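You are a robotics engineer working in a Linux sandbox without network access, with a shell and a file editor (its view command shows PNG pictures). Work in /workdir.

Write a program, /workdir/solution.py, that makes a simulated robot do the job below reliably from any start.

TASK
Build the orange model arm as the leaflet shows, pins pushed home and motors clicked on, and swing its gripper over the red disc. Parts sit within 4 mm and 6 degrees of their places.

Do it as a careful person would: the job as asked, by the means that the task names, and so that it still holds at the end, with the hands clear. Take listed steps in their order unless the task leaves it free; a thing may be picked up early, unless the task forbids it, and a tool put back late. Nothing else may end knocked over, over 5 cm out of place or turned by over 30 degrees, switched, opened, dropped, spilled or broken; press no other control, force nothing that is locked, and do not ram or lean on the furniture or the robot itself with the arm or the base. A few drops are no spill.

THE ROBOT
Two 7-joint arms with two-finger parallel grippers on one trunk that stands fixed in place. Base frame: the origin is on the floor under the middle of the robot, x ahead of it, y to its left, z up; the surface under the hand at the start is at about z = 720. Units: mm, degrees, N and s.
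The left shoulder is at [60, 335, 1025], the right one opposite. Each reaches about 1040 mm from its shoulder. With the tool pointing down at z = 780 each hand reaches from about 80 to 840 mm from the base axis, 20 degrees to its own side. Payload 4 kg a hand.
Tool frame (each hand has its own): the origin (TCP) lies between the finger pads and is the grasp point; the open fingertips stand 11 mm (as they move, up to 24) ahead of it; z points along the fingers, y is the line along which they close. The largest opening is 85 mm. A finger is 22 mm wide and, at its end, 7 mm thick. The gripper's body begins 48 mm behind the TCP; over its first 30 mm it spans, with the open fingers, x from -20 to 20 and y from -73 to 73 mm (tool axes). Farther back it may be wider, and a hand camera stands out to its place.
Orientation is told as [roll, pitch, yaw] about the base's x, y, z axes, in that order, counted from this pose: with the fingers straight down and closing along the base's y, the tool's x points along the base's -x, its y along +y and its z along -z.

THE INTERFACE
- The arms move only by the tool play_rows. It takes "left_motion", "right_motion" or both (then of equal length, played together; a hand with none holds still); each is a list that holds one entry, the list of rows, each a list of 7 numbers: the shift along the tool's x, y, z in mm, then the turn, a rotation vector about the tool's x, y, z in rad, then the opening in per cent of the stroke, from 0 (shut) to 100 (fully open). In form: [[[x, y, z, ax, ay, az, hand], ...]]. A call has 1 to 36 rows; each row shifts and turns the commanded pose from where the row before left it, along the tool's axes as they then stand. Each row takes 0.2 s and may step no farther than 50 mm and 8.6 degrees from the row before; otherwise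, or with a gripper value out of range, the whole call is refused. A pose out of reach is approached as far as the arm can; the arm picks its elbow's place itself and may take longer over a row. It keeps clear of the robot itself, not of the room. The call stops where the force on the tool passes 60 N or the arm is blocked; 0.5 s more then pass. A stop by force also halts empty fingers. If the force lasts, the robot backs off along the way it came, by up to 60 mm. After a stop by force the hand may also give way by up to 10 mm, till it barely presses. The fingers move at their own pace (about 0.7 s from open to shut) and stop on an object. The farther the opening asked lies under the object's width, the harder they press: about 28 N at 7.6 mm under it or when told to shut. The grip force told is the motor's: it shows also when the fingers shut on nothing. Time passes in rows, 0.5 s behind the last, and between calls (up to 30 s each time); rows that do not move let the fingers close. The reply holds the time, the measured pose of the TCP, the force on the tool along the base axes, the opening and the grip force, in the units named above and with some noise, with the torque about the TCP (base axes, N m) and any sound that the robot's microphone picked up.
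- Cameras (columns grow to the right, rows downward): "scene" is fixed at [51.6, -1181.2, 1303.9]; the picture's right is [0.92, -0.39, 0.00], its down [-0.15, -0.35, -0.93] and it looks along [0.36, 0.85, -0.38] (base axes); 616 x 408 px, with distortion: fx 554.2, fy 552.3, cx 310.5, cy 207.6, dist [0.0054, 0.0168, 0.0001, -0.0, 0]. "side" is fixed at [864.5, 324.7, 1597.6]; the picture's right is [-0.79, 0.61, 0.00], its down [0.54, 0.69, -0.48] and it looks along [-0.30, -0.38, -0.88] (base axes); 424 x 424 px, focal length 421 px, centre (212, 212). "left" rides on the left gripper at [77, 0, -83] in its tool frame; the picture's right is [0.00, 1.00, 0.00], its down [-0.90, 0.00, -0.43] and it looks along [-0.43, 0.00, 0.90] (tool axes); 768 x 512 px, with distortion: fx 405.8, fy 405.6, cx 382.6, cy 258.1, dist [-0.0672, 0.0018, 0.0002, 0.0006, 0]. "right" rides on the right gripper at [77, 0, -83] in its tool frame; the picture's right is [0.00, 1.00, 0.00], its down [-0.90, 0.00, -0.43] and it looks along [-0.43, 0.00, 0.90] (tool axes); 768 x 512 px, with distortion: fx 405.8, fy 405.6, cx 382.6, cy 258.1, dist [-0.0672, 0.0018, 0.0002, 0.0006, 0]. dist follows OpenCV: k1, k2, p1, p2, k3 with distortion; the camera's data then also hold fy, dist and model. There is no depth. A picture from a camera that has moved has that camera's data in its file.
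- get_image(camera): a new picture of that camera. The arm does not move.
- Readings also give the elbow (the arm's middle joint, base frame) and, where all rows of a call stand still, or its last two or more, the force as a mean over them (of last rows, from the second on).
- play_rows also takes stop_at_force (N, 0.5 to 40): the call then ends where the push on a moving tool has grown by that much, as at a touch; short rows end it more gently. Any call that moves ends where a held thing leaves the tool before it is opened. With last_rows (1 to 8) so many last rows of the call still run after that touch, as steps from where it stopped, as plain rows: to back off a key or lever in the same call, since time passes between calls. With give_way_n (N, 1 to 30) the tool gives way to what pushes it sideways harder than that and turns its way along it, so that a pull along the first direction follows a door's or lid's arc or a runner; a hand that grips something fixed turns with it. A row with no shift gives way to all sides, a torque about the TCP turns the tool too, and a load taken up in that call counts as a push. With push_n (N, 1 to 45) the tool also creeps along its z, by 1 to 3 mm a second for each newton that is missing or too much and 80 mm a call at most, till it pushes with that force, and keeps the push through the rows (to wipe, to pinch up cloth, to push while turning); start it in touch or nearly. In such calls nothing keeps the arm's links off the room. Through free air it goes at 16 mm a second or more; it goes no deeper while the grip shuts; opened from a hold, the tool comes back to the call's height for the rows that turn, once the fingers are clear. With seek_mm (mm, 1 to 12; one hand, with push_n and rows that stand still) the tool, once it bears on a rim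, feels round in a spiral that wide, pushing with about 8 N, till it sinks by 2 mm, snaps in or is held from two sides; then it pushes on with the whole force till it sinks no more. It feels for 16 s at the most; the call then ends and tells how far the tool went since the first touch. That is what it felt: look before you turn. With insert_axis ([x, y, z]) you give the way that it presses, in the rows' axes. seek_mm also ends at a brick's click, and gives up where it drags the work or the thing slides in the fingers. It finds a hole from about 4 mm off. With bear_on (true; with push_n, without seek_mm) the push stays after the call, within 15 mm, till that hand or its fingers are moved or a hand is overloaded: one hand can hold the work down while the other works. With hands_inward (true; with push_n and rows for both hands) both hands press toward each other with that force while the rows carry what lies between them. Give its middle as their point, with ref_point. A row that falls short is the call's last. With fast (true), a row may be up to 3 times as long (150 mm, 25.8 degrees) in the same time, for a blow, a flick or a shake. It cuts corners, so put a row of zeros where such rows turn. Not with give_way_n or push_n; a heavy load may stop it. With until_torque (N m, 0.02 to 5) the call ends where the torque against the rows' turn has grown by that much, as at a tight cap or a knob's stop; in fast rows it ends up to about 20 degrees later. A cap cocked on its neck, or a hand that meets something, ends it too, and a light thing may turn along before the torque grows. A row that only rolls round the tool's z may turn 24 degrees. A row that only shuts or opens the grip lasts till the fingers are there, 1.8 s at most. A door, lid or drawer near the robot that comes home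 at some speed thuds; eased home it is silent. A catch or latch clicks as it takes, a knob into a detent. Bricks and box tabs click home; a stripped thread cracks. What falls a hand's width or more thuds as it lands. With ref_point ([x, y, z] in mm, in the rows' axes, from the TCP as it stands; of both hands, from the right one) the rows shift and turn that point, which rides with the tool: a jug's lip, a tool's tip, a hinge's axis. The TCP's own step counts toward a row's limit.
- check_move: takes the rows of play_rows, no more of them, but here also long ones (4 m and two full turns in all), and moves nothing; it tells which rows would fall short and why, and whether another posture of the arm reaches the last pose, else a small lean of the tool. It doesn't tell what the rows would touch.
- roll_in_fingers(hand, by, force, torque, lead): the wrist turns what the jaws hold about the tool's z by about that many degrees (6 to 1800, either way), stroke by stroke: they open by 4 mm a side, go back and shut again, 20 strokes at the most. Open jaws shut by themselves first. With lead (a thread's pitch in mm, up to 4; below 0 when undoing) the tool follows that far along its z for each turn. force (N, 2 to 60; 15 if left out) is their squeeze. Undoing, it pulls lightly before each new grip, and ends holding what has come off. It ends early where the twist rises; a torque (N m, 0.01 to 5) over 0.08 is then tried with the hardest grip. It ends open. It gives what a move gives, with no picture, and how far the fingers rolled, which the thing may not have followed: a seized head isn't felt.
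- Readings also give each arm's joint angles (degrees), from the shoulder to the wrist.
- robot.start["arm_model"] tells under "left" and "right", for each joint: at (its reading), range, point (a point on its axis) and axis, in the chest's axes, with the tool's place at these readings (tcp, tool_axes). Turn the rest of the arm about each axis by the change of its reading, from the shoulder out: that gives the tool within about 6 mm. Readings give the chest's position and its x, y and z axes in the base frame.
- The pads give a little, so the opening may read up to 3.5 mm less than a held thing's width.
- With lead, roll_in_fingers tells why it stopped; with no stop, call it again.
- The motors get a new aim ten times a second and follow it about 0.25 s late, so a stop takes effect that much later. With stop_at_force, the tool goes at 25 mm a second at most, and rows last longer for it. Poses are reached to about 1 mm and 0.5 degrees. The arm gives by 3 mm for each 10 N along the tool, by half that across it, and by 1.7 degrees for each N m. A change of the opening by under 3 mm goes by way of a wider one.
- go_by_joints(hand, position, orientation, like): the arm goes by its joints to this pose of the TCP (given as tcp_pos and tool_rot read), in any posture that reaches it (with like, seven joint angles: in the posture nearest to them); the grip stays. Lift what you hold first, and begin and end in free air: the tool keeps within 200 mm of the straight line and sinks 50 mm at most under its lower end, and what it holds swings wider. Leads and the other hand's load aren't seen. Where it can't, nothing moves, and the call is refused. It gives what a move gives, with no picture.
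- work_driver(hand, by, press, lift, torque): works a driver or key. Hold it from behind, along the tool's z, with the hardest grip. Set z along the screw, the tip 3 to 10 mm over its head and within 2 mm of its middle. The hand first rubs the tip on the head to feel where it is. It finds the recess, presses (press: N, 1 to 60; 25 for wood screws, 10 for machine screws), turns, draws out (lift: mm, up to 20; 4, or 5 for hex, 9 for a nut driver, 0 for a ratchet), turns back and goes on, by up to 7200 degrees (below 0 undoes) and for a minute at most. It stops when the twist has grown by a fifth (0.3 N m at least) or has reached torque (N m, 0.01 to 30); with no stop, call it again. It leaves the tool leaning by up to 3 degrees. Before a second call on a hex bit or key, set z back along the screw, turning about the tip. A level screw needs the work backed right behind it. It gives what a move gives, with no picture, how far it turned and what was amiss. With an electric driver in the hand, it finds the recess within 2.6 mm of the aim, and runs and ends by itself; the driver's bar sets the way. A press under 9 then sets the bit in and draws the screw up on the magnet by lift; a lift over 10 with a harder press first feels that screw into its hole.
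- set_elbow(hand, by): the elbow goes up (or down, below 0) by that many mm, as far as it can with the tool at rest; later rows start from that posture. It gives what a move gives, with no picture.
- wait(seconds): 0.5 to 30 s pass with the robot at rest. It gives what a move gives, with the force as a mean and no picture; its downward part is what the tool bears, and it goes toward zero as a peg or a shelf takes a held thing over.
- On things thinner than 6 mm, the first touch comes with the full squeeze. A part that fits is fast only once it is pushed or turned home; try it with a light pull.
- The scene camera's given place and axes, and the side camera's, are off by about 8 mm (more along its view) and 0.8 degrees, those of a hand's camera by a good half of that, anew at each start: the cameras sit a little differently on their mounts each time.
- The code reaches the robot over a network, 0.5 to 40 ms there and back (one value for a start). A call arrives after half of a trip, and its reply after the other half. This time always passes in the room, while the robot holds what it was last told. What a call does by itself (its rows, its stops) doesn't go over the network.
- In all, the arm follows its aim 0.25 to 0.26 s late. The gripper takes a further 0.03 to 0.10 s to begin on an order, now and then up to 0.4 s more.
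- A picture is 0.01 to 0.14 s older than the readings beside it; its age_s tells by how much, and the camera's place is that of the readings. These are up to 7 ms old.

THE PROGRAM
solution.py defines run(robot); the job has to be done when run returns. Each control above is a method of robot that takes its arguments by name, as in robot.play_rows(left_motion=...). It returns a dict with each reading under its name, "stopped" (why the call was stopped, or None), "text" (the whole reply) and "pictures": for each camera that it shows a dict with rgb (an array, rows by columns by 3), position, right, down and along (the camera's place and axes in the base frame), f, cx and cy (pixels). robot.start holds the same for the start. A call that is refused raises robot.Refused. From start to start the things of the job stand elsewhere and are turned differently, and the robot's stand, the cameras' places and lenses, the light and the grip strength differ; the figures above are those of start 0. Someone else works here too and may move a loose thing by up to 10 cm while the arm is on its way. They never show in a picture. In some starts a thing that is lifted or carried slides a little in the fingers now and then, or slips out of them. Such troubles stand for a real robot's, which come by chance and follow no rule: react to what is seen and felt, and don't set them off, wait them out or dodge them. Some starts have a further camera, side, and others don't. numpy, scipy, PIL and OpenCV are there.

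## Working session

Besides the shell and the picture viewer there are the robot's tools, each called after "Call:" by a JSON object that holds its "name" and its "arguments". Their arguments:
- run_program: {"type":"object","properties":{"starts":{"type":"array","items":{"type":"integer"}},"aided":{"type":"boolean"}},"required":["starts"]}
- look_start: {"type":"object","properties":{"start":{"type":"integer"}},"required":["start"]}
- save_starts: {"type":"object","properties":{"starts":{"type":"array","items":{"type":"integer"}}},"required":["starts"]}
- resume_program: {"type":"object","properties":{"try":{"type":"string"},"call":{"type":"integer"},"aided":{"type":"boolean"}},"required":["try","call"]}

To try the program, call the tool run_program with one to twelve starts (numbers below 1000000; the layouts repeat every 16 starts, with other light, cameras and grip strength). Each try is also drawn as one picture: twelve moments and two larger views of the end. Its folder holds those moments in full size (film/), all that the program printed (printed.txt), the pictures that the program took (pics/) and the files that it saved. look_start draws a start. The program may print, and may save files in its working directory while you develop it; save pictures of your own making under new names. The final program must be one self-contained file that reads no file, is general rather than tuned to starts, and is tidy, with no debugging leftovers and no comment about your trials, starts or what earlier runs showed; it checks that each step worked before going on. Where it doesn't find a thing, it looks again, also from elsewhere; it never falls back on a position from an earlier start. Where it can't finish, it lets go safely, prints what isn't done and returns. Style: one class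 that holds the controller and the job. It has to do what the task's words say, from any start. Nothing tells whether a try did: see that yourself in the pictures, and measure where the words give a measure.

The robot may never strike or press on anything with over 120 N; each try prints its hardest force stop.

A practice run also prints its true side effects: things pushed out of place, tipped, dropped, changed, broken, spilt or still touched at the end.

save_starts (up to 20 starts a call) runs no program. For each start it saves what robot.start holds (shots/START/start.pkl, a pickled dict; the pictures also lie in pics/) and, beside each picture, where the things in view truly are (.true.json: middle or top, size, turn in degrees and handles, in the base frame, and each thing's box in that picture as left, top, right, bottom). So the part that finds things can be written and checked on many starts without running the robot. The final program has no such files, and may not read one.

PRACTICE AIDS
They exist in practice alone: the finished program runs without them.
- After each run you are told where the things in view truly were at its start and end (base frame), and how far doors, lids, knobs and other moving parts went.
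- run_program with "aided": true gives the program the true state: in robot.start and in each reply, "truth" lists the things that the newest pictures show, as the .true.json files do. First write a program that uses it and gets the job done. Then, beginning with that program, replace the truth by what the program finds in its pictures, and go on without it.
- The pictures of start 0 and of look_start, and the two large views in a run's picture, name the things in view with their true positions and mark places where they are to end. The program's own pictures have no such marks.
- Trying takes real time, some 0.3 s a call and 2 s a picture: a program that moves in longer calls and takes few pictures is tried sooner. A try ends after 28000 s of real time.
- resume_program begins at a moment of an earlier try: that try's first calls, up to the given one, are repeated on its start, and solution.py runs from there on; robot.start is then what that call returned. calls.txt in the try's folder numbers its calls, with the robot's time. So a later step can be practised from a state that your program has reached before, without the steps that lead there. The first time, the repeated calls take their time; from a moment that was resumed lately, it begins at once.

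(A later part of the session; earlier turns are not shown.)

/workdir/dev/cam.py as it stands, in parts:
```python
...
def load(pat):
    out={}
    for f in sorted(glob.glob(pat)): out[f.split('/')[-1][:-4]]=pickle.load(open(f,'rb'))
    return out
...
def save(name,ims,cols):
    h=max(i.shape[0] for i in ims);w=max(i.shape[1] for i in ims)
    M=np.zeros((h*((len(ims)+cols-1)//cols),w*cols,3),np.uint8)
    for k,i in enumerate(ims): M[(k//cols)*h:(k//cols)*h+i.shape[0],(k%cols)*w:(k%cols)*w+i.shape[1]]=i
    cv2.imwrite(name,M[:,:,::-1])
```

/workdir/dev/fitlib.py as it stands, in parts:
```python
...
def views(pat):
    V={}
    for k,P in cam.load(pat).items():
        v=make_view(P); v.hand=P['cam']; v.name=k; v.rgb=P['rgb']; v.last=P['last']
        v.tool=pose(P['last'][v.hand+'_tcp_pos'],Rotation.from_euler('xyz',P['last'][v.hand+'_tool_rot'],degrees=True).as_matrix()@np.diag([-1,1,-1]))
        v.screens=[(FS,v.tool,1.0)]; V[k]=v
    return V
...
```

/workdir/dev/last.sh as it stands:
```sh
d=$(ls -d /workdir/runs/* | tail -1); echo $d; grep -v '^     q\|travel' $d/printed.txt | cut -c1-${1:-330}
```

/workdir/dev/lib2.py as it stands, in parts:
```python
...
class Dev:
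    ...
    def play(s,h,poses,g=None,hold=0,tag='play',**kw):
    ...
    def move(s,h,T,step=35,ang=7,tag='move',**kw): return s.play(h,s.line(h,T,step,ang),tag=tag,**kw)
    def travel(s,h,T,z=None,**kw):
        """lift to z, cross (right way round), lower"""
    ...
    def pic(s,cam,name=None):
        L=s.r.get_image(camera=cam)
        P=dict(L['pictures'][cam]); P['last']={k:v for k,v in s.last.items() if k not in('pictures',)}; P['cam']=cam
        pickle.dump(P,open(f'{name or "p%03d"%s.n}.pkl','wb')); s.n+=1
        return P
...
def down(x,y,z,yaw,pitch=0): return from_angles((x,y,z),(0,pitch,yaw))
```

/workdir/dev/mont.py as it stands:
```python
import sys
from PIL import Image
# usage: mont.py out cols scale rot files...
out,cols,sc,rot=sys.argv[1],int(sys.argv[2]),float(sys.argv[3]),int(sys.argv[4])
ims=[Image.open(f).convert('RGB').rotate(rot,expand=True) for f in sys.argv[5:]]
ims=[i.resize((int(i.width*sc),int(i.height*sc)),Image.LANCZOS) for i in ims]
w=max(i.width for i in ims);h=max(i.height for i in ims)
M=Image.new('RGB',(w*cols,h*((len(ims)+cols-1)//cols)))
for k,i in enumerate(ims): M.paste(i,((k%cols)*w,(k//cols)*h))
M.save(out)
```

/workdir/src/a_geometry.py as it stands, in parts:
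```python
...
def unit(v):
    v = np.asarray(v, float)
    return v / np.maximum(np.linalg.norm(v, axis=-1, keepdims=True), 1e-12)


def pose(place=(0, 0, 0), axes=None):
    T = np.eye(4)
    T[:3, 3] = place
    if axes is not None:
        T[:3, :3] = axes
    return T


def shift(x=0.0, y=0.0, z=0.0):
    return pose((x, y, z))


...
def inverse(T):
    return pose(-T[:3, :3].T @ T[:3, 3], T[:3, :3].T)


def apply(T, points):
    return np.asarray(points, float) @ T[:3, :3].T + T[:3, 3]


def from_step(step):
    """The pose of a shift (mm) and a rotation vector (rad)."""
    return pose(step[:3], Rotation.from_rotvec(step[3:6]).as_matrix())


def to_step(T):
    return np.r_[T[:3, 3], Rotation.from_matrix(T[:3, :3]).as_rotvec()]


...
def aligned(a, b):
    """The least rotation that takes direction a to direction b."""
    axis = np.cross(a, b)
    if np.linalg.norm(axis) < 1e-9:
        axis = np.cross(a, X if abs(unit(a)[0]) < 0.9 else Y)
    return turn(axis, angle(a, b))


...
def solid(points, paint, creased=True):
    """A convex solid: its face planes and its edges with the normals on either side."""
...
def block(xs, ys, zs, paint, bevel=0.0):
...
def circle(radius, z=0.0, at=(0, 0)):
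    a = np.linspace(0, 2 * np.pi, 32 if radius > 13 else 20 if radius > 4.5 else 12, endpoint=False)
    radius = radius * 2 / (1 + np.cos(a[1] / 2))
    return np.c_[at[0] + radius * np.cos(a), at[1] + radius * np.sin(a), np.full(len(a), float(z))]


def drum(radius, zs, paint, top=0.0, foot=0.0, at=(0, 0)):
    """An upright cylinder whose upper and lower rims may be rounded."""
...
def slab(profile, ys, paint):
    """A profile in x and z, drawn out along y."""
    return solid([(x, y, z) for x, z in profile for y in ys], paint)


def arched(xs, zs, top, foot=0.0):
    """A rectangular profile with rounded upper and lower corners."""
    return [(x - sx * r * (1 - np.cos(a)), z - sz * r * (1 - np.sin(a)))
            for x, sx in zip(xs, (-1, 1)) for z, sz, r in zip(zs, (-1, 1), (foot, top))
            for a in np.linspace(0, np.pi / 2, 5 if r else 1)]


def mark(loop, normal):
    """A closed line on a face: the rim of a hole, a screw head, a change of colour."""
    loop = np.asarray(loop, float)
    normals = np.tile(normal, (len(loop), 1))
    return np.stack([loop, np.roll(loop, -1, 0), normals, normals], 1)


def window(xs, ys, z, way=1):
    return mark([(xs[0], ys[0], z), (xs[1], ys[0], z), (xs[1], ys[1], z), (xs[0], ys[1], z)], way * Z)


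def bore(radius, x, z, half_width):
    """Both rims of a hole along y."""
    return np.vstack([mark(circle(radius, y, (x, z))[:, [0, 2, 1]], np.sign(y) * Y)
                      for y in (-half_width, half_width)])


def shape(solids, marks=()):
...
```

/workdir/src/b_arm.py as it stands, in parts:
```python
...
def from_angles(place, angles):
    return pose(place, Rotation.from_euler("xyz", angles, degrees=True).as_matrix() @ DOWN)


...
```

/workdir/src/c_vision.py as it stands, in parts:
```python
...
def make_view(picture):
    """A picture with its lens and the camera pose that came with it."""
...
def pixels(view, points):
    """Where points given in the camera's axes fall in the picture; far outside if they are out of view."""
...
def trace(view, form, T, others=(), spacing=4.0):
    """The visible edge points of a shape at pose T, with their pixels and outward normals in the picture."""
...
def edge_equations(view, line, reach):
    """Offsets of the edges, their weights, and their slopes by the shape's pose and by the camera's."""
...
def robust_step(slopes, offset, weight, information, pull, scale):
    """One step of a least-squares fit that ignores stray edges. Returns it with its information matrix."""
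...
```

View /workdir/v/a.png

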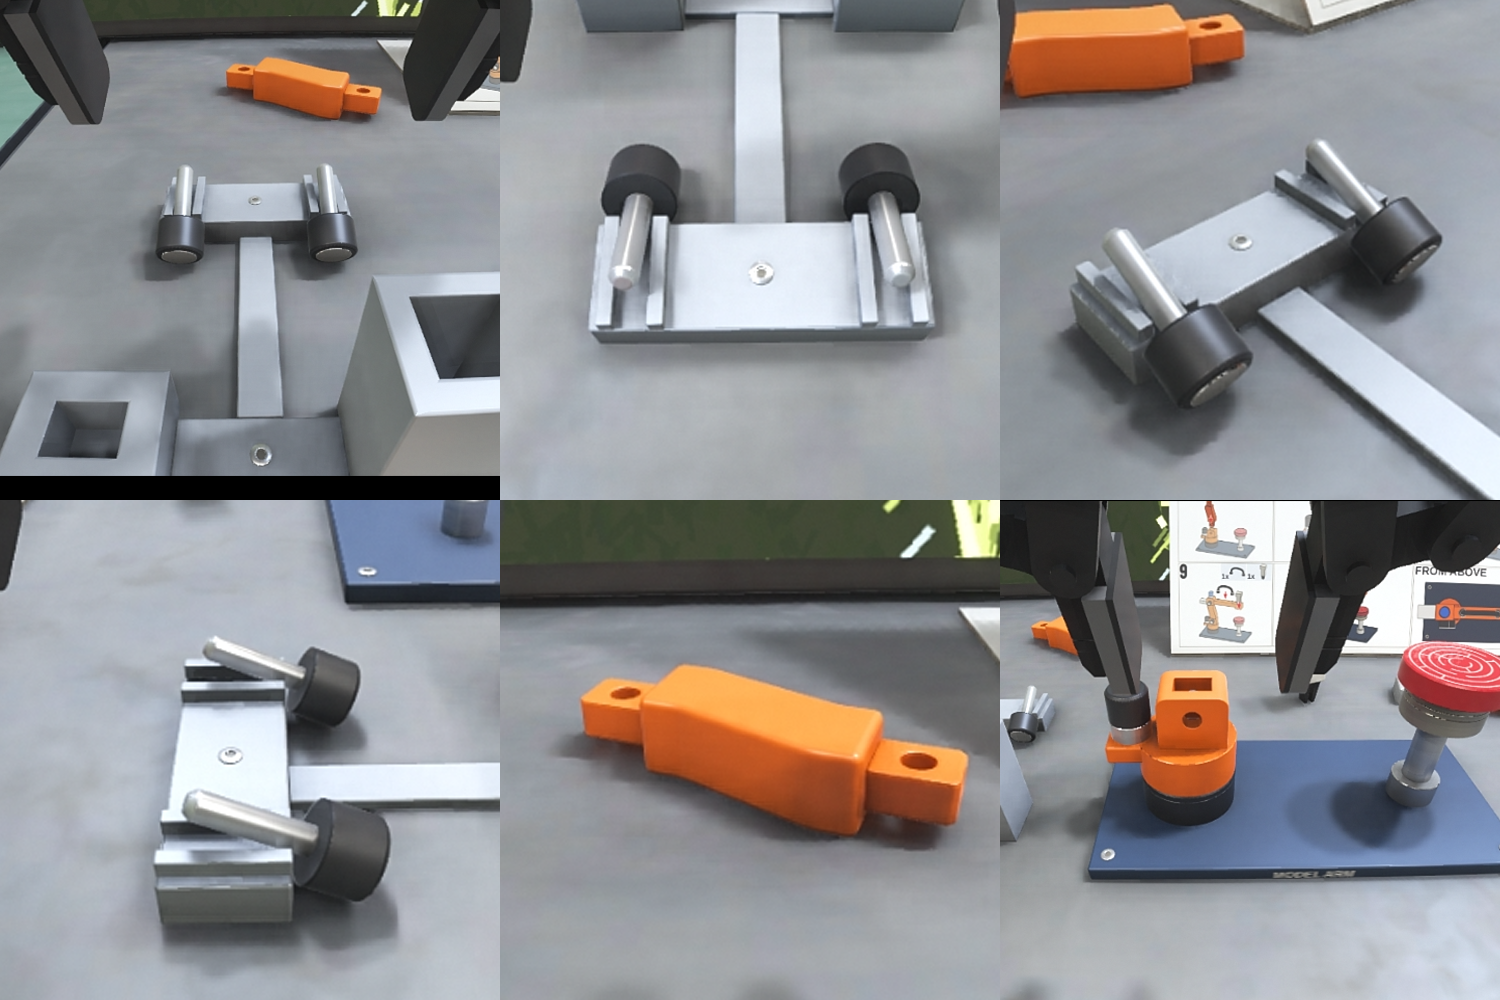

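```bash
cd /workdir && cat >> src/a_geometry.py <<'EOF'


def skin(form, spacing):
    """Points spread over the surface of a shape, with the paint at each."""
    spots, paints = [], []
    for s in form.solids:
        points = []
        for corners in s.faces:
            count = int(np.linalg.norm(corners - np.roll(corners, 1, 0), axis=1).max() / spacing * 1.5) + 1
            u, v = np.nonzero(np.tri(count + 1)[::-1])
            points.append(np.c_[u, v, count - u - v] @ corners / count)
        points = np.vstack([s.points] + points)
        spots.append(points[np.unique(np.round(points / spacing), axis=0, return_index=True)[1]])
        paints += [s.paint] * len(spots[-1])
    return np.vstack(spots), np.array(paints)


def gap(form, T, points, limit):
    """The least distance, up to the limit, from a shape at pose T to any of the points."""
    points = (points - T[:3, 3]) @ T[:3, :3]
    points = points[np.all((points > form.points.min(0) - limit) & (points < form.points.max(0) + limit), 1)]
    for s in form.solids:
        near = points[np.sum((points - s.middle) ** 2, 1) < (s.radius + max(limit, 0)) ** 2]
        if len(near):
            limit = min(limit, (near @ s.planes[:, :3].T + s.planes[:, 3]).max(1).min())
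    return limit
EOF
cat > src/d_parts.py <<'EOF'


# ---------------------------------------------------------------- the shapes of the kit and of the hand

def plate_shape():
    screws = [mark(circle(3.8, 10.5, (x, y)), Z) for x in (-45, 185) for y in (-50, 50)]
    return shape([block((-55, 195), (-60, 60), (0, 10), "navy", 1.2), drum(10, (10, 30), "steel", 2.8),
                  drum(6, (10, 24), "steel", 2.3, at=(145, 0))], screws)


def stand_shape():
    rails = [block((x - 1.5, x + 1.5), (102, 131), (14, 19), "steel") for x in (8, 22, 78, 92)]
    return shape([block((-22, 22), (-18, 18), (0, 24), "steel"), block((77, 113), (-17, 17), (0, 68), "steel"),
                  block((22, 77), (-12, 12), (0, 3.5), "steel"), block((42.5, 57.5), (12, 102), (0, 3.5), "steel"),
                  block((3, 97), (102, 131), (0, 14), "steel")] + rails,
                 [window((-11, 11), (-8, 8), 24), window((84, 106), (-10, 10), 68)])


def leaflet_shape():
    return shape([slab([(0, 0), (4, 0), (100, 265), (96, 265)], (-210, 210), "white"),
                  slab([(189, 0), (193, 0), (100, 265), (96, 265)], (-210, 210), "white")])


def turret_shape():
    return shape([drum(29, (0, 24), "orange", 0.5), slab(arched((-15, 23), (24, 56), 5.2), (-16, 16), "orange"),
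                  block((-46, -24), (-14, 14), (12, 24), "orange", 1.7), drum(4.8, (24, 30), "steel", 1, at=(-33, 0))],
                 [window((-6.6, 14.6), (-7.5, 7.5), 56), bore(5, 4, 43, 16)])


def lower_arm_shape():
    ball = 3.2 * unit([v for v in itertools.product((-1, 0, 1), repeat=3) if any(v)])

    def piece(*stations):
        core = np.array([(x + dx, y, z) for x, z in stations for dx in (-13, 13) for y in (-10.6, 10.6)])
        return solid((core[:, None] + ball).reshape(-1, 3), "orange", False)

    solids, holes = [piece((7, -23.7), (-7, 23.7))], []
    for s in (1, -1):
        solids += [piece((7 * s, -23.7 * s), (7 * s, -34.4 * s)),
                   block((7 * s - 10.2, 7 * s + 10.2), (-6.5, 6.5), sorted((-36 * s, -63.5 * s)), "orange", 1)]
        holes.append(bore(5, 7 * s, -50.5 * s, 6.5))
    return shape(solids, holes)


def forearm_shape():
    pegs = [drum(3, (25.5, 33), "steel", 1, at=(x, 0)) for x in (40, 118)]
    return shape([slab(arched((-20, 20), (0, 36), 6.9, 3.4), (-15.9, 15.9), "orange"),
                  block((-58, -18), (-14.3, 14.3), (0.5, 16.6), "steel", 2.4),
                  block((17, 141), (-12.2, 12.2), (6, 25.6), "orange", 2.2),
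                  block((138.4, 171.8), (-15.9, 15.9), (0.3, 26), "orange"), drum(4.8, (36, 44.5), "steel", 1)] + pegs,
                 [window((144.4, 165.8), (-9.7, 9.7), 26), bore(4.9, 0, 13.3, 15.9)])


def gripper_shape():
    claws = [slab([(2.1 * s, 0), (4.8 * s, 0), (8.9 * s, 22.4), (2.1 * s, 22.4)], (-4.8, 4.8), "black") for s in (-1, 1)]
    return shape([block((-14, 14), (-13, 13), (63, 80), "white", 1.5),
                  block((-10, 10), (-9, 9), (22.4, 64), "white", 1.2)] + claws)


def conduit_shape():
    bend = np.linspace(0, np.pi, 11)
    path = np.r_[[[39, 0, 12.5]], np.c_[39 * np.cos(bend), 0 * bend, 20.2 + 20.4 * np.sin(bend)], [[-39, 0, 12.5]]]
    rings = [apply(pose(p) @ aligned(Z, t), circle(5.4)) for p, t in zip(path, unit(np.gradient(path, axis=0)))]
    return shape([drum(8.8, (0, 12.5), "black", 0.5, at=(x, 0)) for x in (-39, 39)]
                 + [solid(np.vstack(pair), "black", False) for pair in zip(rings, rings[1:])])


def motor_shape(paint):
    return shape([drum(11.9, (11.2, 30.1), paint, 2.2), drum(11.9, (0, 11.2), "steel", 0.5)])


def fingertip(opening):
    """How far the fingertips stand ahead of the TCP."""
    return min(24.0, np.sqrt(57.15 ** 2 - (opening / 2 - 4.9) ** 2) - 32)


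@functools.lru_cache(maxsize=None)
def hand_shape(opening):
    """Fingers, links, body, camera and wrist in the tool's axes, at a whole number of mm of opening."""
    half, tip = opening / 2, fingertip(opening)
    knuckle = np.interp(opening, (0, 28, 85), (62, 68, 72)), np.interp(opening, (0, 28, 85), (-62, -68, -88))
    links = [(11, [(half, tip), (half + 7.5, tip), (half + 13.5, tip - 7), (half + 14, tip - 38), (half, tip - 38)]),
             (13.5, [(half + 4, tip - 38), (half + 14, tip - 24), (half + 30, tip - 38), (half + 28, tip - 52),
                     (half + 4, tip - 50)]),
             (19.5, [(half + 1, tip - 40), (half + 8, tip - 35), (half + 15, tip - 42), (20, -80), (6, -70)]),
             (13.5, [(half + 18, tip - 44), (half + 31, tip - 40), (knuckle[0], knuckle[1] + 5),
                     (knuckle[0] - 3, knuckle[1] - 8), (30, -92), (30, -78)])]
    fingers = [solid([(x, s * y, z) for y, z in profile for x in (-width, width)], "black")
               for width, profile in links for s in (-1, 1)]
    return shape(fingers + [block((-20, 20), (-42, 42), (-101, -48), "black"), drum(46, (-350, -135), "white"),
                            drum(38, (-135, -98), "black"), block((-54, -28), (-17, 17), (-120, -82), "black"),
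                            block((30, 99), (-15, 15), (-120, -84), "black"),
                            block((35, 80), (-45, 45), (-170, -135), "white")])


SHAPES = dict(
    plate=plate_shape(), stand=stand_shape(), leaflet=leaflet_shape(), turret=turret_shape(),
    lower=lower_arm_shape(), forearm=forearm_shape(), gripper=gripper_shape(), conduit=conduit_shape(),
    motor=motor_shape("black"), bmotor=motor_shape("blue"),
    pedestal=shape([drum(28.9, (0, 23.7), "black", 0.5), drum(8, (23.7, 46.3), "steel", 3)]),
    post=shape([drum(15, (0, 15.8), "steel", 0.5), drum(9, (15.8, 60), "steel", 0.5), drum(5, (60, 69), "steel", 1.7)]),
    cradle=shape([drum(22.8, (0, 19.7), "steel", 0.5)], [mark(circle(17.5, 19.7), Z)]),
    disc=shape([drum(29, (6.6, 18.5), "red", 0.4, 0.4), drum(16, (0, 6.6), "red")]),
    pin=shape([drum(10.9, (-16.8, 0), "black", 1, 1.9), drum(4, (0, 31.4), "steel", 2.2)]))
EOF
sed -i '1s/.*/import functools\nimport itertools/' src/a_geometry.py
cat > dev/base.py <<'EOF'
import glob,pickle,time,json,os,sys
for f in sorted(glob.glob('/workdir/src/[a-e]_*.py')): exec(compile(open(f).read(),f,'exec'))
sys.path.insert(0,'/workdir/dev'); import cam
np.set_printoptions(suppress=True,linewidth=170,precision=2)
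def dots(v,forms,c=None,r=None,size=500):
    if c is None: M=np.array([[-1,0,767.],[0,-1,511]]); sz=(768,512)
    else:
        uv=pixels(v,apply(inverse(v.camera),c)); s=r*v.focal[0]/apply(inverse(v.camera),c)[2]; k=size/(2*s)
        M=np.array([[-k,0,size/2+k*uv[0]],[0,-k,size/2+k*uv[1]]]); sz=(size,size)
    im=cv2.warpAffine(v.rgb,M,sz,flags=cv2.INTER_CUBIC)
    for f,T in forms:
        l=trace(v,f,T,spacing=2.5 if c is not None else 4)
        for p,rim in zip(l.uv@M[:,:2].T+M[:,2],l.rim): cv2.circle(im,tuple(int(round(x*8)) for x in p),7,(0,255,0) if rim else (0,255,255),-1,cv2.LINE_AA,3)
    return im
def pview(P,mount=None):
    v=make_view(P); v.hand=P['cam']; v.rgb=P['rgb']; v.last=P['last']
    v.tool=from_angles(P['last'][v.hand+'_tcp_pos'],P['last'][v.hand+'_tool_rot']); v.opening=P['last'][v.hand+'_grip_width']
    if mount: v.camera=v.told@mount[v.hand]
    return v
EOF
cd dev && cat > t8.py <<'EOF'
from base import *
mount,_=pickle.load(open('cal.pkl','rb'))
V=cam.load('/workdir/runs/006_start0/own_*.pkl'); ims=[]
for k,P in V.items():
    v=pview(P,mount); f=hand_shape(round(v.opening)); f=shape(f.solids[:8])
    v.rgb=(255*(v.rgb/255.)**.6).astype(np.uint8)
    ims.append(dots(v,[(f,v.tool)]))
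cam.save('/workdir/v/a.png',ims,2)
EOF
time python3 t8.py
```

```text
real	0m1.432s
user	0m1.167s
sys	0m0.356s
```

View /workdir/v/a.png

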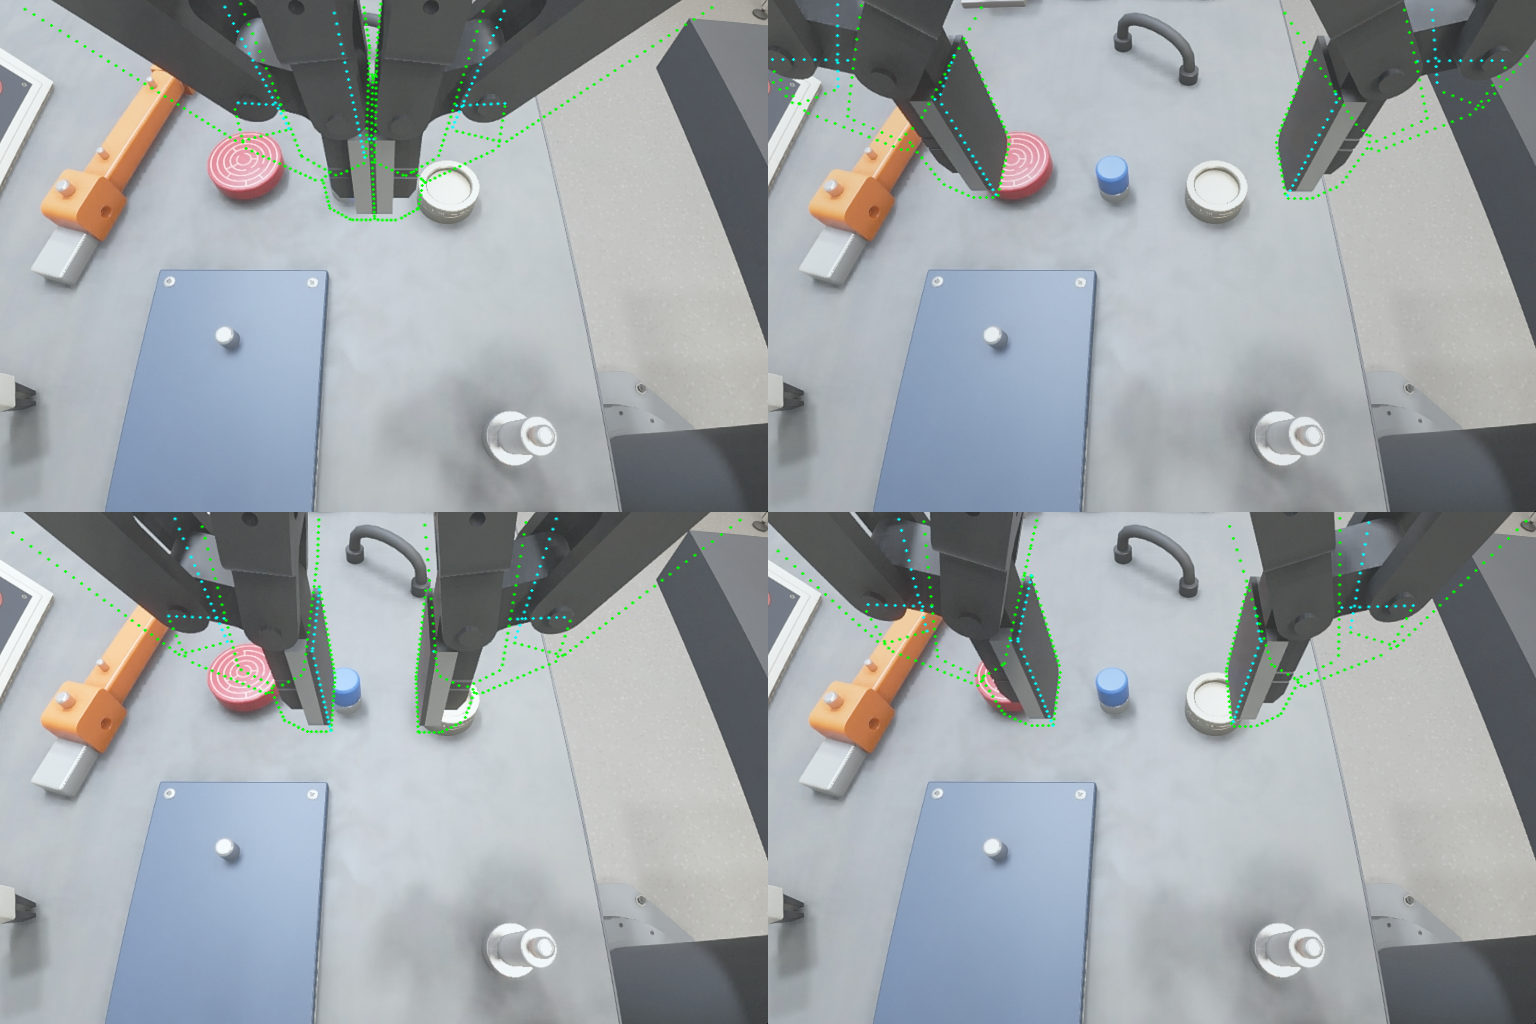

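```bash
cd /workdir && python3 - <<'EOF'
import re
s=open('src/d_parts.py').read()
a=s.index('    links = [(11,'); b=s.index('    fingers = [solid')
s=s[:a]+'''    links = [(11, [(half, tip), (half + 7, tip), (half + 7, tip - 38), (half, tip - 38)]),
             (9, [(half + 6, tip - 2), (half + 13.5, tip - 7), (half + 14, tip - 40), (half + 6, tip - 40)]),
             (19.5, [(half + 1, tip - 43), (half + 4, tip - 37), (half + 11, tip - 37), (half + 14, tip - 43),
                     (20, -82), (6, -72)]),
             (13.5, [(half + 8, tip - 38), (half + 28, tip - 38), (half + 32, tip - 45), (knuckle[0], knuckle[1]),
                     (knuckle[0] - 5, knuckle[1] - 8), (30, -92)])]
'''+s[b:]
open('src/d_parts.py','w').write(s)
EOF
cat >> src/c_vision.py <<'EOF'


def fit(views, form, T, spread, others=(), reaches=(6, 4, 2.5, 2, 2), frame=np.eye(4)):
    """Draws a shape onto the edges in the views. The spread (mm, degrees) is how sure T is, along the frame's axes."""
    start, to_frame = T @ frame, inverse(frame)
    information = np.diag(1 / np.r_[spread[:3], np.radians(spread[3:])] ** 2)
    carry = np.kron(np.eye(2), frame[:3, :3])
    carry[:3, 3:] = np.cross(frame[:3, 3], frame[:3, :3].T).T
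    for reach in reaches:
        rows = [edge_equations(view, line, reach) for view in views
                for line in [trace(view, form, T, others)] if len(line.uv) > 3]
        if not rows:
            break
        slopes, offset, weight = (np.concatenate([getattr(row, name) for row in rows])
                                  for name in ("by_shape", "offset", "weight"))
        step, _ = robust_step(slopes @ carry, offset, weight, information, to_step(inverse(T @ frame) @ start), reach / 2.5)
        T = T @ frame @ from_step(step) @ to_frame
    return T
EOF
cd dev && python3 t8.py
```

```text
(no output)
```

View /workdir/v/a.png

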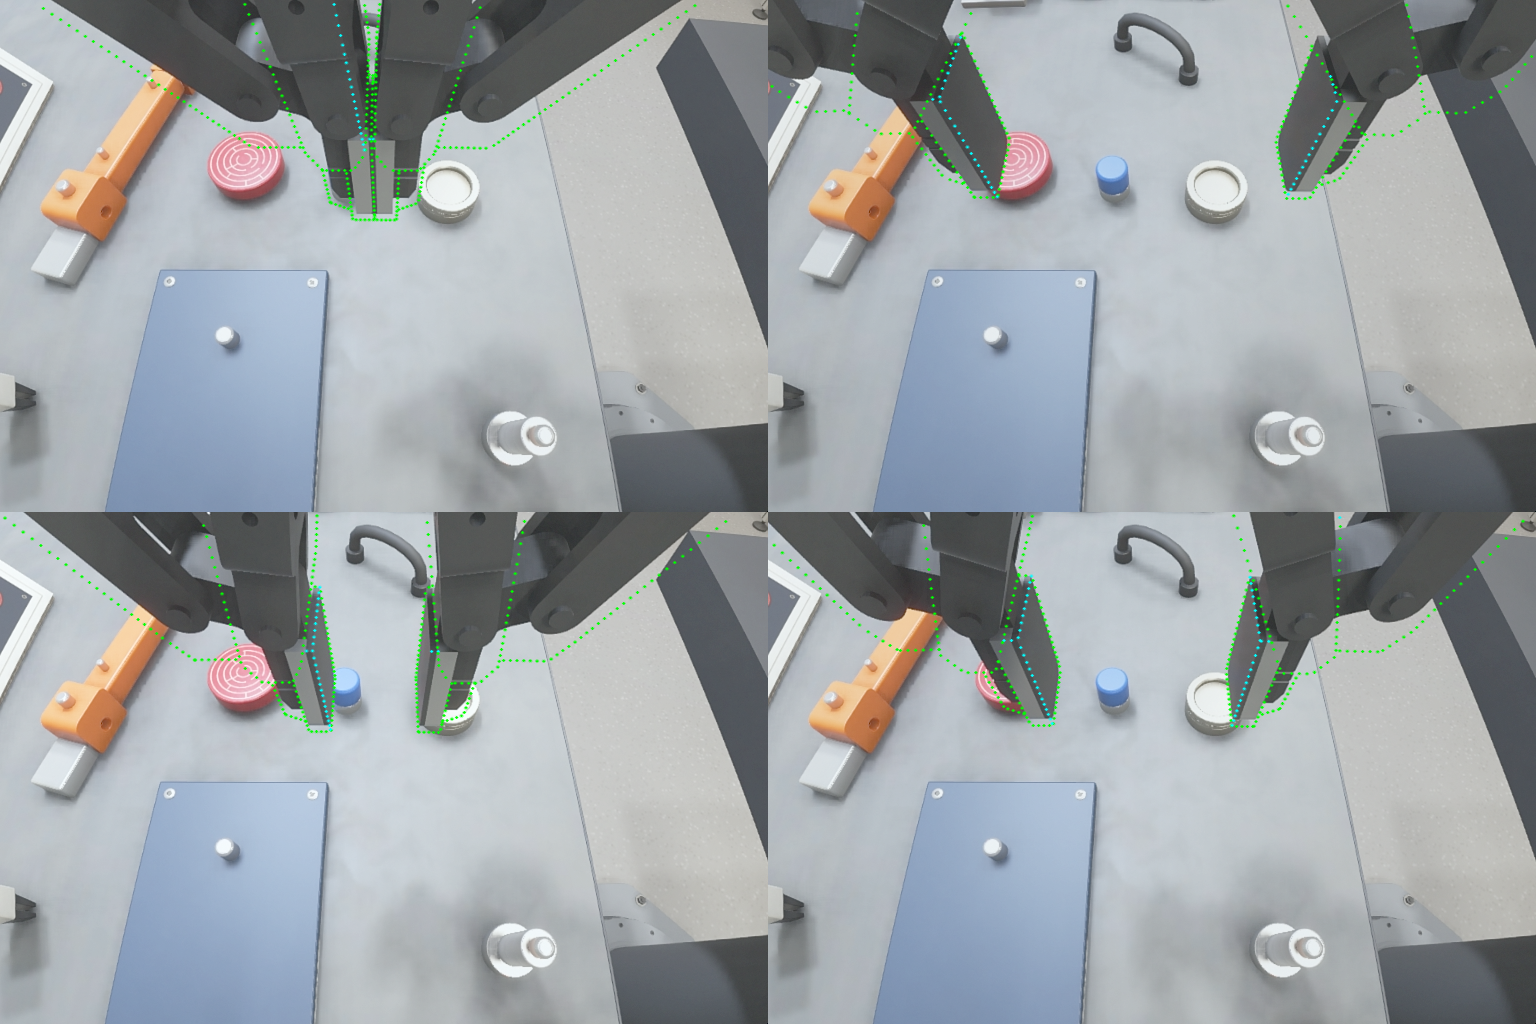

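```bash
cd /workdir && sed -i 's/(13.5, \[(half + 8, tip - 38), (half + 28, tip - 38), (half + 32, tip - 45),/(13.5, [(half + 8, tip - 41), (half + 27, tip - 41), (half + 31, tip - 47),/' src/d_parts.py && cat > dev/x1.py <<'EOF'
def run(robot):
    d=Dev(robot); L,R='left','right'
    c=np.array([470,0,900.])
    def tool(z,x,back): 
        z=unit(z); x=unit(x-z*(x@z)); return pose(c-z*back,np.array([x,np.cross(z,x),z]).T)
    d.g[L]=36; d.g[R]=55
    for name,A,B in (('V',(np.array([0,-1,-1.]),Z),(np.array([0,1,-1.]),-X)),('line',(np.array([.1,-1,-.2]),Z),(np.array([.1,1,-.2]),-X))):
        TL=tool(*A,20); 
        d.travel(R,tool(*B,200)); d.travel(L,TL)
        for back in (120,90,70,60,50,45,40,35,30,25,20):
            T=tool(*B,back)
            g=gap(hand_shape(47),T,apply(TL,skin(hand_shape(31),3)[0]),60)
            if g<3: break
            d.move(R,T,step=10,hold=1,tag=f'{name} {back} gap {g:.0f}')
            if back==50: d.pic(R,name+'R'); d.pic(L,name+'L')
        d.move(R,tool(*B,200),tag='')
    d.move(L,tool(*A,200))
    T=down(450,250,900,60); d.travel(L,T)
    rng=np.random.default_rng(0)
    for mode in range(3):
      out=[]
      for k in range(5):
        T=down(*(np.array([550,100,850])+rng.uniform(-80,80,3)),rng.uniform(30,120)); d.move(L,T,tag='')
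        e0=d.tool(L)[:3,3]-T[:3,3]
        if mode==0: P=[shift(*(a*np.array([np.cos(2.1*i),np.sin(2.1*i),np.cos(3.1*i)])))@T for i,a in enumerate(np.linspace(3,.6,9))]+[T]
        if mode==1: P=[shift(*(a*np.array([np.cos(1.2*i),np.sin(1.2*i),np.cos(2*i)])))@T for i,a in enumerate(np.linspace(3,.6,14))]+[T]
        if mode==2: P=[T]*8
        d.play(L,P,tag=''); out.append((np.linalg.norm(e0).round(1),(d.tool(L)[:3,3]-T[:3,3]).round(1).tolist()))
      print(mode,out)
EOF
cat src/a_geometry.py src/b_arm.py src/c_vision.py src/d_parts.py dev/lib2.py dev/x1.py > solution.py
```

```text
(no output)
```

Call:
{"name": "run_program", "arguments": {"starts": [0]}}

```text
start 0: the program ran to its end; ended at 143 s after 64 calls; force stops 0; side effects: none; picture: runs/008_start0/film.png
truly, at the start (base frame, mm): disc post middle [402.0, -77.0, 754.0], turned -27.0 degrees; disc cradle middle [429.0, -250.0, 730.0], turned 20.0 degrees; model disc middle [586.0, -274.0, 729.0], turned -32.0 degrees; arm pedestal middle [382.0, 0.0, 743.0], turned -17.0 degrees; arm turret middle [437.0, 197.0, 748.0], turned -50.0 degrees; lower arm middle [829.0, 142.0, 734.0], turned 159.0 degrees; joint pin middle [666.0, 215.0, 740.0], turned -90.0 degrees; forearm middle [690.0, -289.0, 742.0], turned -104.0 degrees; joint pin middle [665.0, 145.0, 739.0], turned -90.0 degrees; model gripper middle [711.0, -93.0, 760.0], turned 111.0 degrees; cable conduit middle [476.0, -407.0, 743.0], turned -37.0 degrees; model motor middle [451.0, 17.0, 735.0], turned 142.0 degrees; model motor middle [507.0, -258.0, 735.0], turned -147.0 degrees; green plug middle [550.0, -518.0, 728.0], turned -90.0 degrees; green lead middle [443.0, -555.0, 723.0]; model arm leaflet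 middle [898.0, -174.0, 853.0], turned -90.0 degrees
truly, at the end (base frame, mm): disc post middle [402.0, -77.0, 754.0], turned -27.0 degrees; disc cradle middle [429.0, -250.0, 730.0], turned 20.0 degrees; model disc middle [586.0, -274.0, 729.0], turned -32.0 degrees; arm pedestal middle [382.0, 0.0, 743.0], turned -17.0 degrees; arm turret middle [437.0, 197.0, 748.0], turned -50.0 degrees; lower arm middle [829.0, 142.0, 734.0], turned 159.0 degrees; joint pin middle [666.0, 215.0, 740.0], turned -90.0 degrees; forearm middle [690.0, -289.0, 742.0], turned -104.0 degrees; joint pin middle [665.0, 145.0, 739.0], turned -90.0 degrees; model gripper middle [711.0, -93.0, 760.0], turned 111.0 degrees; cable conduit middle [476.0, -407.0, 743.0], turned -37.0 degrees; model motor middle [451.0, 17.0, 735.0], turned 142.0 degrees; model motor middle [507.0, -258.0, 735.0], turned -147.0 degrees; green plug middle [550.0, -518.0, 728.0], turned -90.0 degrees; green lead middle [443.0, -555.0, 723.0]
 0.0, -0.2] M [-0.03, 0.0, 0.01] w 29.9 0.0 
     q [-41.5, 87.4, -72.1, 117.5, -30.5, 9.7, 128.7] swivel 75.0 err 4.0 room 3.0
42 line 120 gap 60 r [458.9, -116.8, 922.8] [78.9, -1.1, -5.4] e [0.6, 0.3, -0.6] F [-0.7, -0.5, 0.0] M [0.01, 0.02, 0.0] w 47.3 0.1 
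45 line 90 gap 56 r [461.9, -88.7, 916.5] [78.9, -1.1, -5.4] e [0.7, -0.9, -1.1] F [0.3, -0.6, 0.0] M [0.0, 0.01, 0.0] w 47.3 0.1 
48 line 70 gap 36 r [462.0, -69.0, 913.1] [78.9, -1.1, -5.4] e [-1.2, -0.7, -0.6] F [0.4, -0.4, 0.1] M [0.0, 0.02, -0.01] w 47.3 0.1 
50 line 60 gap 28 r [463.7, -59.1, 911.4] [78.9, -1.1, -5.4] e [-0.4, -0.5, -0.3] F [-0.7, -0.1, 0.9] M [0.01, 0.01, 0.03] w 47.3 0.0 
53 line 50 gap 17 r [465.4, -49.3, 909.2] [78.9, -1.1, -5.4] e [0.3, -0.5, -0.6] F [0.4, 0.0, 0.3] M [-0.03, -0.03, 0.02] w 47.3 0.0 
55 line 45 gap 15 r [465.4, -43.7, 908.3] [78.9, -1.1, -5.5] e [-0.2, 0.2, -0.5] F [0.4, -0.4, 0.3] M [-0.02, 0.02, 0.04] w 47.3 0.1 
58 line 40 gap 13 r [466.2, -39.7, 907.4] [78.9, -1.1, -5.4] e [0.1, -0.7, -0.4] F [0.0, 0.1, -0.2] M [0.0, 0.01, -0.01] w 47.3 0.0 
60 line 35 gap 11 r [467.4, -34.5, 906.3] [78.9, -1.1, -5.5] e [0.8, -0.3, -0.5] F [0.1, -0.1, -0.1] M [0.0, 0.04, -0.01] w 47.3 0.1 
63 line 30 gap 11 r [467.3, -29.5, 905.0] [78.9, -1.1, -5.4] e [0.2, -0.2, -0.9] F [0.0, -0.2, -0.2] M [0.0, 0.03, -0.03] w 47.3 0.0 
65 line 25 gap 10 r [468.0, -24.3, 905.0] [78.9, -1.1, -5.5] e [0.4, 0.1, 0.1] F [-0.2, 0.2, 0.3] M [0.01, 0.01, 0.02] w 47.3 0.1 
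68 line 20 gap 7 r [468.6, -20.4, 903.8] [79.0, -1.1, -5.5] e [0.6, -0.9, -0.1] F [-0.4, -0.3, -0.7] M [0.03, -0.01, -0.02] w 47.3 0.0 
71 move l [451.6, 195.5, 939.6] [-0.2, 78.8, 95.4] e [1.1, 0.3, 0.6] F [-0.2, -1.0, -0.5] M [0.0, 0.0, 0.01] w 29.9 0.0 
75 travel l [449.5, 249.9, 900.5] [0.0, 0.1, 60.2] e [-0.5, -0.1, 0.5] F [0.9, 0.3, -0.1] M [-0.04, 0.0, -0.04] w 29.9 0.1 
     q [-13.6, 26.5, -34.5, 107.5, 18.7, 51.7, 89.9] swivel 15.0 err 2.0 room 27.0
0 [(np.float64(1.2), [0.2, 0.5, 0.2]), (np.float64(0.9), [-0.3, -0.1, 0.6]), (np.float64(0.6), [0.0, -0.5, 0.5]), (np.float64(1.4), [-0.6, -0.2, -0.6]), (np.float64(1.5), [-0.8, -0.8, -0.7])]
1 [(np.float64(2.1), [-0.9, 0.5, -0.4]), (np.float64(1.7), [-1.1, -0.9, 0.7]), (np.float64(2.5), [-0.6, -0.5, -0.4]), (np.float64(1.2), [-0.1, 0.3, -0.3]), (np.float64(1.4), [-1.3, 0.1, 0.5])]
2 [(np.float64(2.5), [0.9, -1.2, -0.1]), (np.float64(6.2), [1.8, -3.2, 4.7]), (np.float64(0.9), [-0.2, -0.0, -0.5]), (np.float64(1.2), [0.8, 1.1, 0.1]), (np.float64(4.6), [1.2, 0.3, 4.3])]
```

```bash
cd /workdir && bash dev/last.sh 200 | head -24
```

```text
/workdir/runs/008_start0
9 V 120 gap 60 r [468.9, -84.0, 985.0] [45.2, -0.1, 0.0] e [-1.1, 0.9, 0.1] F [0.3, -0.2, -1.0] M [0.02, 0.01, -0.03] w 47.3 0.0 
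12 V 90 gap 48 r [469.2, -64.0, 963.2] [45.2, -0.1, -0.1] e [-0.8, -0.4, -0.4] F [-0.2, 0.2, -0.8] M [-0.01, -0.05, 0.0] w 47.3 0.0 
14 V 70 gap 28 r [469.9, -49.3, 949.3] [45.2, -0.1, 0.0] e [-0.1, 0.2, -0.2] F [0.7, -0.4, -0.1] M [0.03, -0.03, -0.01] w 47.3 0.0 
17 V 60 gap 18 r [470.0, -42.0, 943.0] [45.1, -0.1, 0.0] e [0.0, 0.4, 0.6] F [0.4, -0.3, -0.4] M [0.0, -0.02, 0.0] w 47.3 0.0 
19 V 50 gap 8 r [470.2, -35.5, 935.3] [45.2, -0.1, -0.1] e [0.2, -0.1, -0.1] F [0.4, 0.8, -0.6] M [0.02, 0.02, -0.03] w 47.3 0.0 
22 V 45 gap 7 r [469.4, -31.9, 932.4] [45.2, -0.1, -0.1] e [-0.6, -0.1, 0.6] F [-0.5, -1.2, -0.3] M [0.03, -0.01, 0.01] w 47.3 0.1 
24 V 40 gap 7 r [469.6, -28.9, 927.7] [45.1, -0.1, -0.1] e [-0.4, -0.6, -0.6] F [-0.2, 0.4, 0.2] M [-0.01, 0.0, 0.0] w 47.3 0.1 
27 V 35 gap 4 r [470.3, -25.1, 924.4] [45.2, -0.1, 0.0] e [0.3, -0.4, -0.3] F [0.1, 0.7, -0.9] M [-0.01, 0.01, -0.01] w 47.3 0.0 
29 V 30 gap 4 r [470.4, -20.9, 921.3] [45.2, -0.1, -0.1] e [0.4, 0.3, 0.1] F [0.7, -0.9, 0.3] M [0.0, 0.0, 0.0] w 47.3 0.0 
31 V 25 gap 4 r [470.1, -18.1, 917.5] [45.1, -0.1, 0.0] e [0.1, -0.4, -0.2] F [0.0, 0.3, 0.5] M [0.03, 0.03, 0.0] w 47.3 0.0 
34 V 20 gap 4 r [470.7, -13.8, 915.0] [45.1, -0.1, -0.1] e [0.7, 0.3, 0.9] F [-0.8, 1.2, -0.3] M [-0.04, 0.01, 0.0] w 47.3 0.1 
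42 line 120 gap 60 r [458.9, -116.8, 922.8] [78.9, -1.1, -5.4] e [0.6, 0.3, -0.6] F [-0.7, -0.5, 0.0] M [0.01, 0.02, 0.0] w 47.3 0.1 
45 line 90 gap 56 r [461.9, -88.7, 916.5] [78.9, -1.1, -5.4] e [0.7, -0.9, -1.1] F [0.3, -0.6, 0.0] M [0.0, 0.01, 0.0] w 47.3 0.1 
48 line 70 gap 36 r [462.0, -69.0, 913.1] [78.9, -1.1, -5.4] e [-1.2, -0.7, -0.6] F [0.4, -0.4, 0.1] M [0.0, 0.02, -0.01] w 47.3 0.1 
50 line 60 gap 28 r [463.7, -59.1, 911.4] [78.9, -1.1, -5.4] e [-0.4, -0.5, -0.3] F [-0.7, -0.1, 0.9] M [0.01, 0.01, 0.03] w 47.3 0.0 
53 line 50 gap 17 r [465.4, -49.3, 909.2] [78.9, -1.1, -5.4] e [0.3, -0.5, -0.6] F [0.4, 0.0, 0.3] M [-0.03, -0.03, 0.02] w 47.3 0.0 
55 line 45 gap 15 r [465.4, -43.7, 908.3] [78.9, -1.1, -5.5] e [-0.2, 0.2, -0.5] F [0.4, -0.4, 0.3] M [-0.02, 0.02, 0.04] w 47.3 0.1 
58 line 40 gap 13 r [466.2, -39.7, 907.4] [78.9, -1.1, -5.4] e [0.1, -0.7, -0.4] F [0.0, 0.1, -0.2] M [0.0, 0.01, -0.01] w 47.3 0.0 
60 line 35 gap 11 r [467.4, -34.5, 906.3] [78.9, -1.1, -5.5] e [0.8, -0.3, -0.5] F [0.1, -0.1, -0.1] M [0.0, 0.04, -0.01] w 47.3 0.1 
63 line 30 gap 11 r [467.3, -29.5, 905.0] [78.9, -1.1, -5.4] e [0.2, -0.2, -0.9] F [0.0, -0.2, -0.2] M [0.0, 0.03, -0.03] w 47.3 0.0 
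65 line 25 gap 10 r [468.0, -24.3, 905.0] [78.9, -1.1, -5.5] e [0.4, 0.1, 0.1] F [-0.2, 0.2, 0.3] M [0.01, 0.01, 0.02] w 47.3 0.1 
68 line 20 gap 7 r [468.6, -20.4, 903.8] [79.0, -1.1, -5.5] e [0.6, -0.9, -0.1] F [-0.4, -0.3, -0.7] M [0.03, -0.01, -0.02] w 47.3 0.0 
71 move l [451.6, 195.5, 939.6] [-0.2, 78.8, 95.4] e [1.1, 0.3, 0.6] F [-0.2, -1.0, -0.5] M [0.0, 0.0, 0.01] w 29.9 0.0 
```

View /workdir/runs/008_start0/film.png

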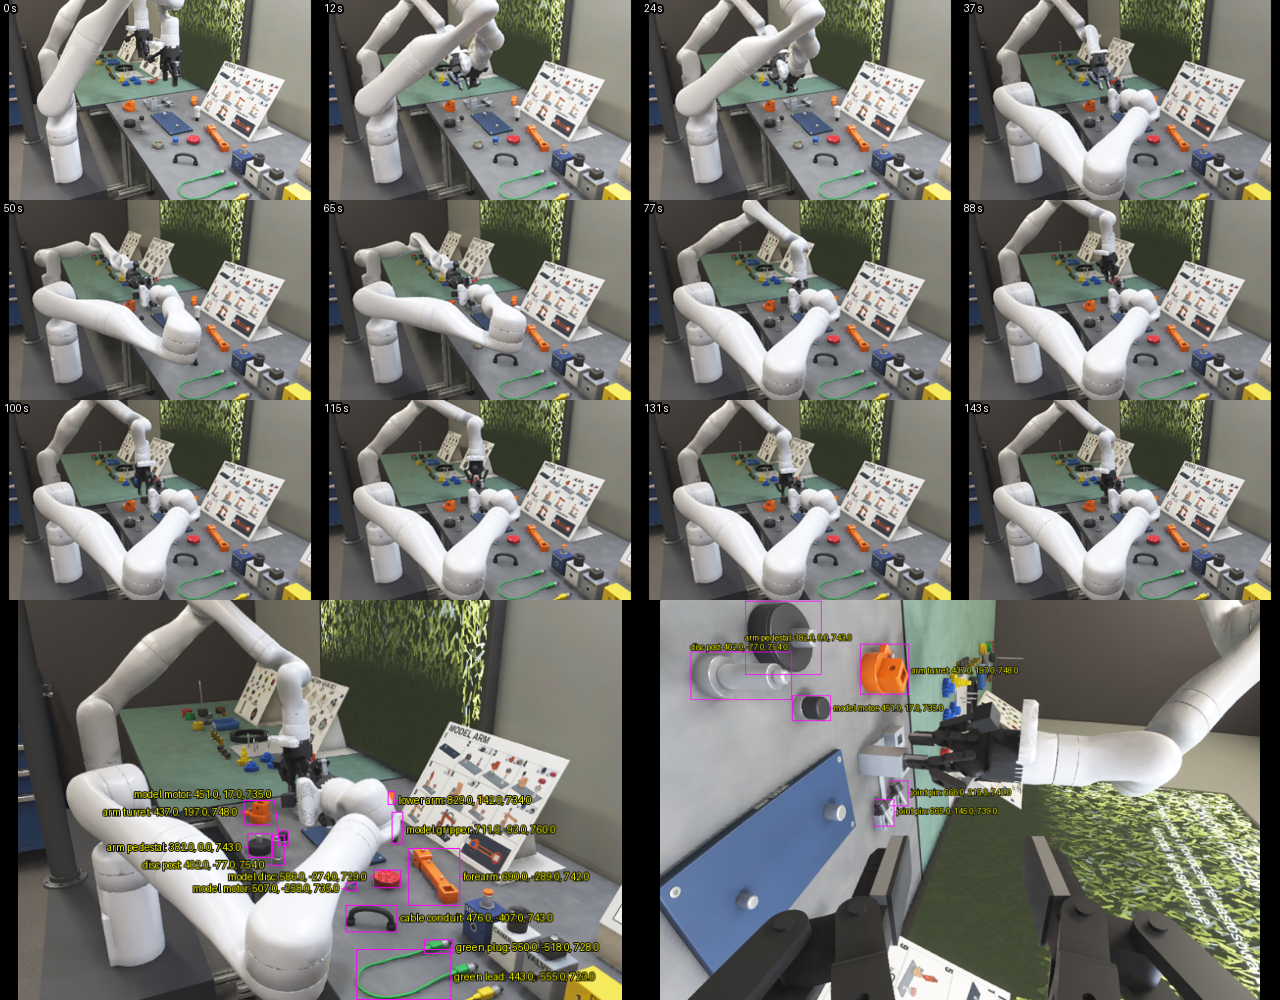

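```bash
cd /workdir && python3 - <<'EOF'
import json,glob,pickle,numpy as np
for s in range(16):
    T={}
    for f in sorted(glob.glob(f'shots/{s}/pics/*.true.json')):
        for t in json.load(open(f))['things']:
            T[(t['name'],tuple(t['centre']))]=t
    S=pickle.load(open(f'shots/{s}/start.pkl','rb'))
    g=lambda n:[t for (k,_),t in T.items() if k==n]
    print(s,g('arm pedestal')[0]['foot_top_z'],S['left_tcp_pos'],S['right_tcp_pos'],S['left_tool_rot'],S['chest position'],list(S['pictures']),[p['centre'] for p in g('joint pin')],g('model arm leaflet')[0]['centre'][:2],g('model arm leaflet')[0]['yaw'])
print([k for k in S])
EOF
python3 dev/mont.py v/a.png 4 0.5 1 shots/{1,2,3,5,8,13,15,11}/pics/000_{left,right}.png
```

```text
0 [720.0, 766.0] [519.2, 161.0, 1022.0] [497.2, -219.7, 995.0] [0.0, 0.0, 0.0] [0.2, 0.1, 1024.9] ['scene', 'right', 'left', 'side'] [[666.0, 215.0, 740.0], [665.0, 145.0, 739.0]] [898.0, -174.0] -90.0Traceback (most recent call last):
  File "<stdin>", line 9, in <module>
IndexError: list index out of range
```

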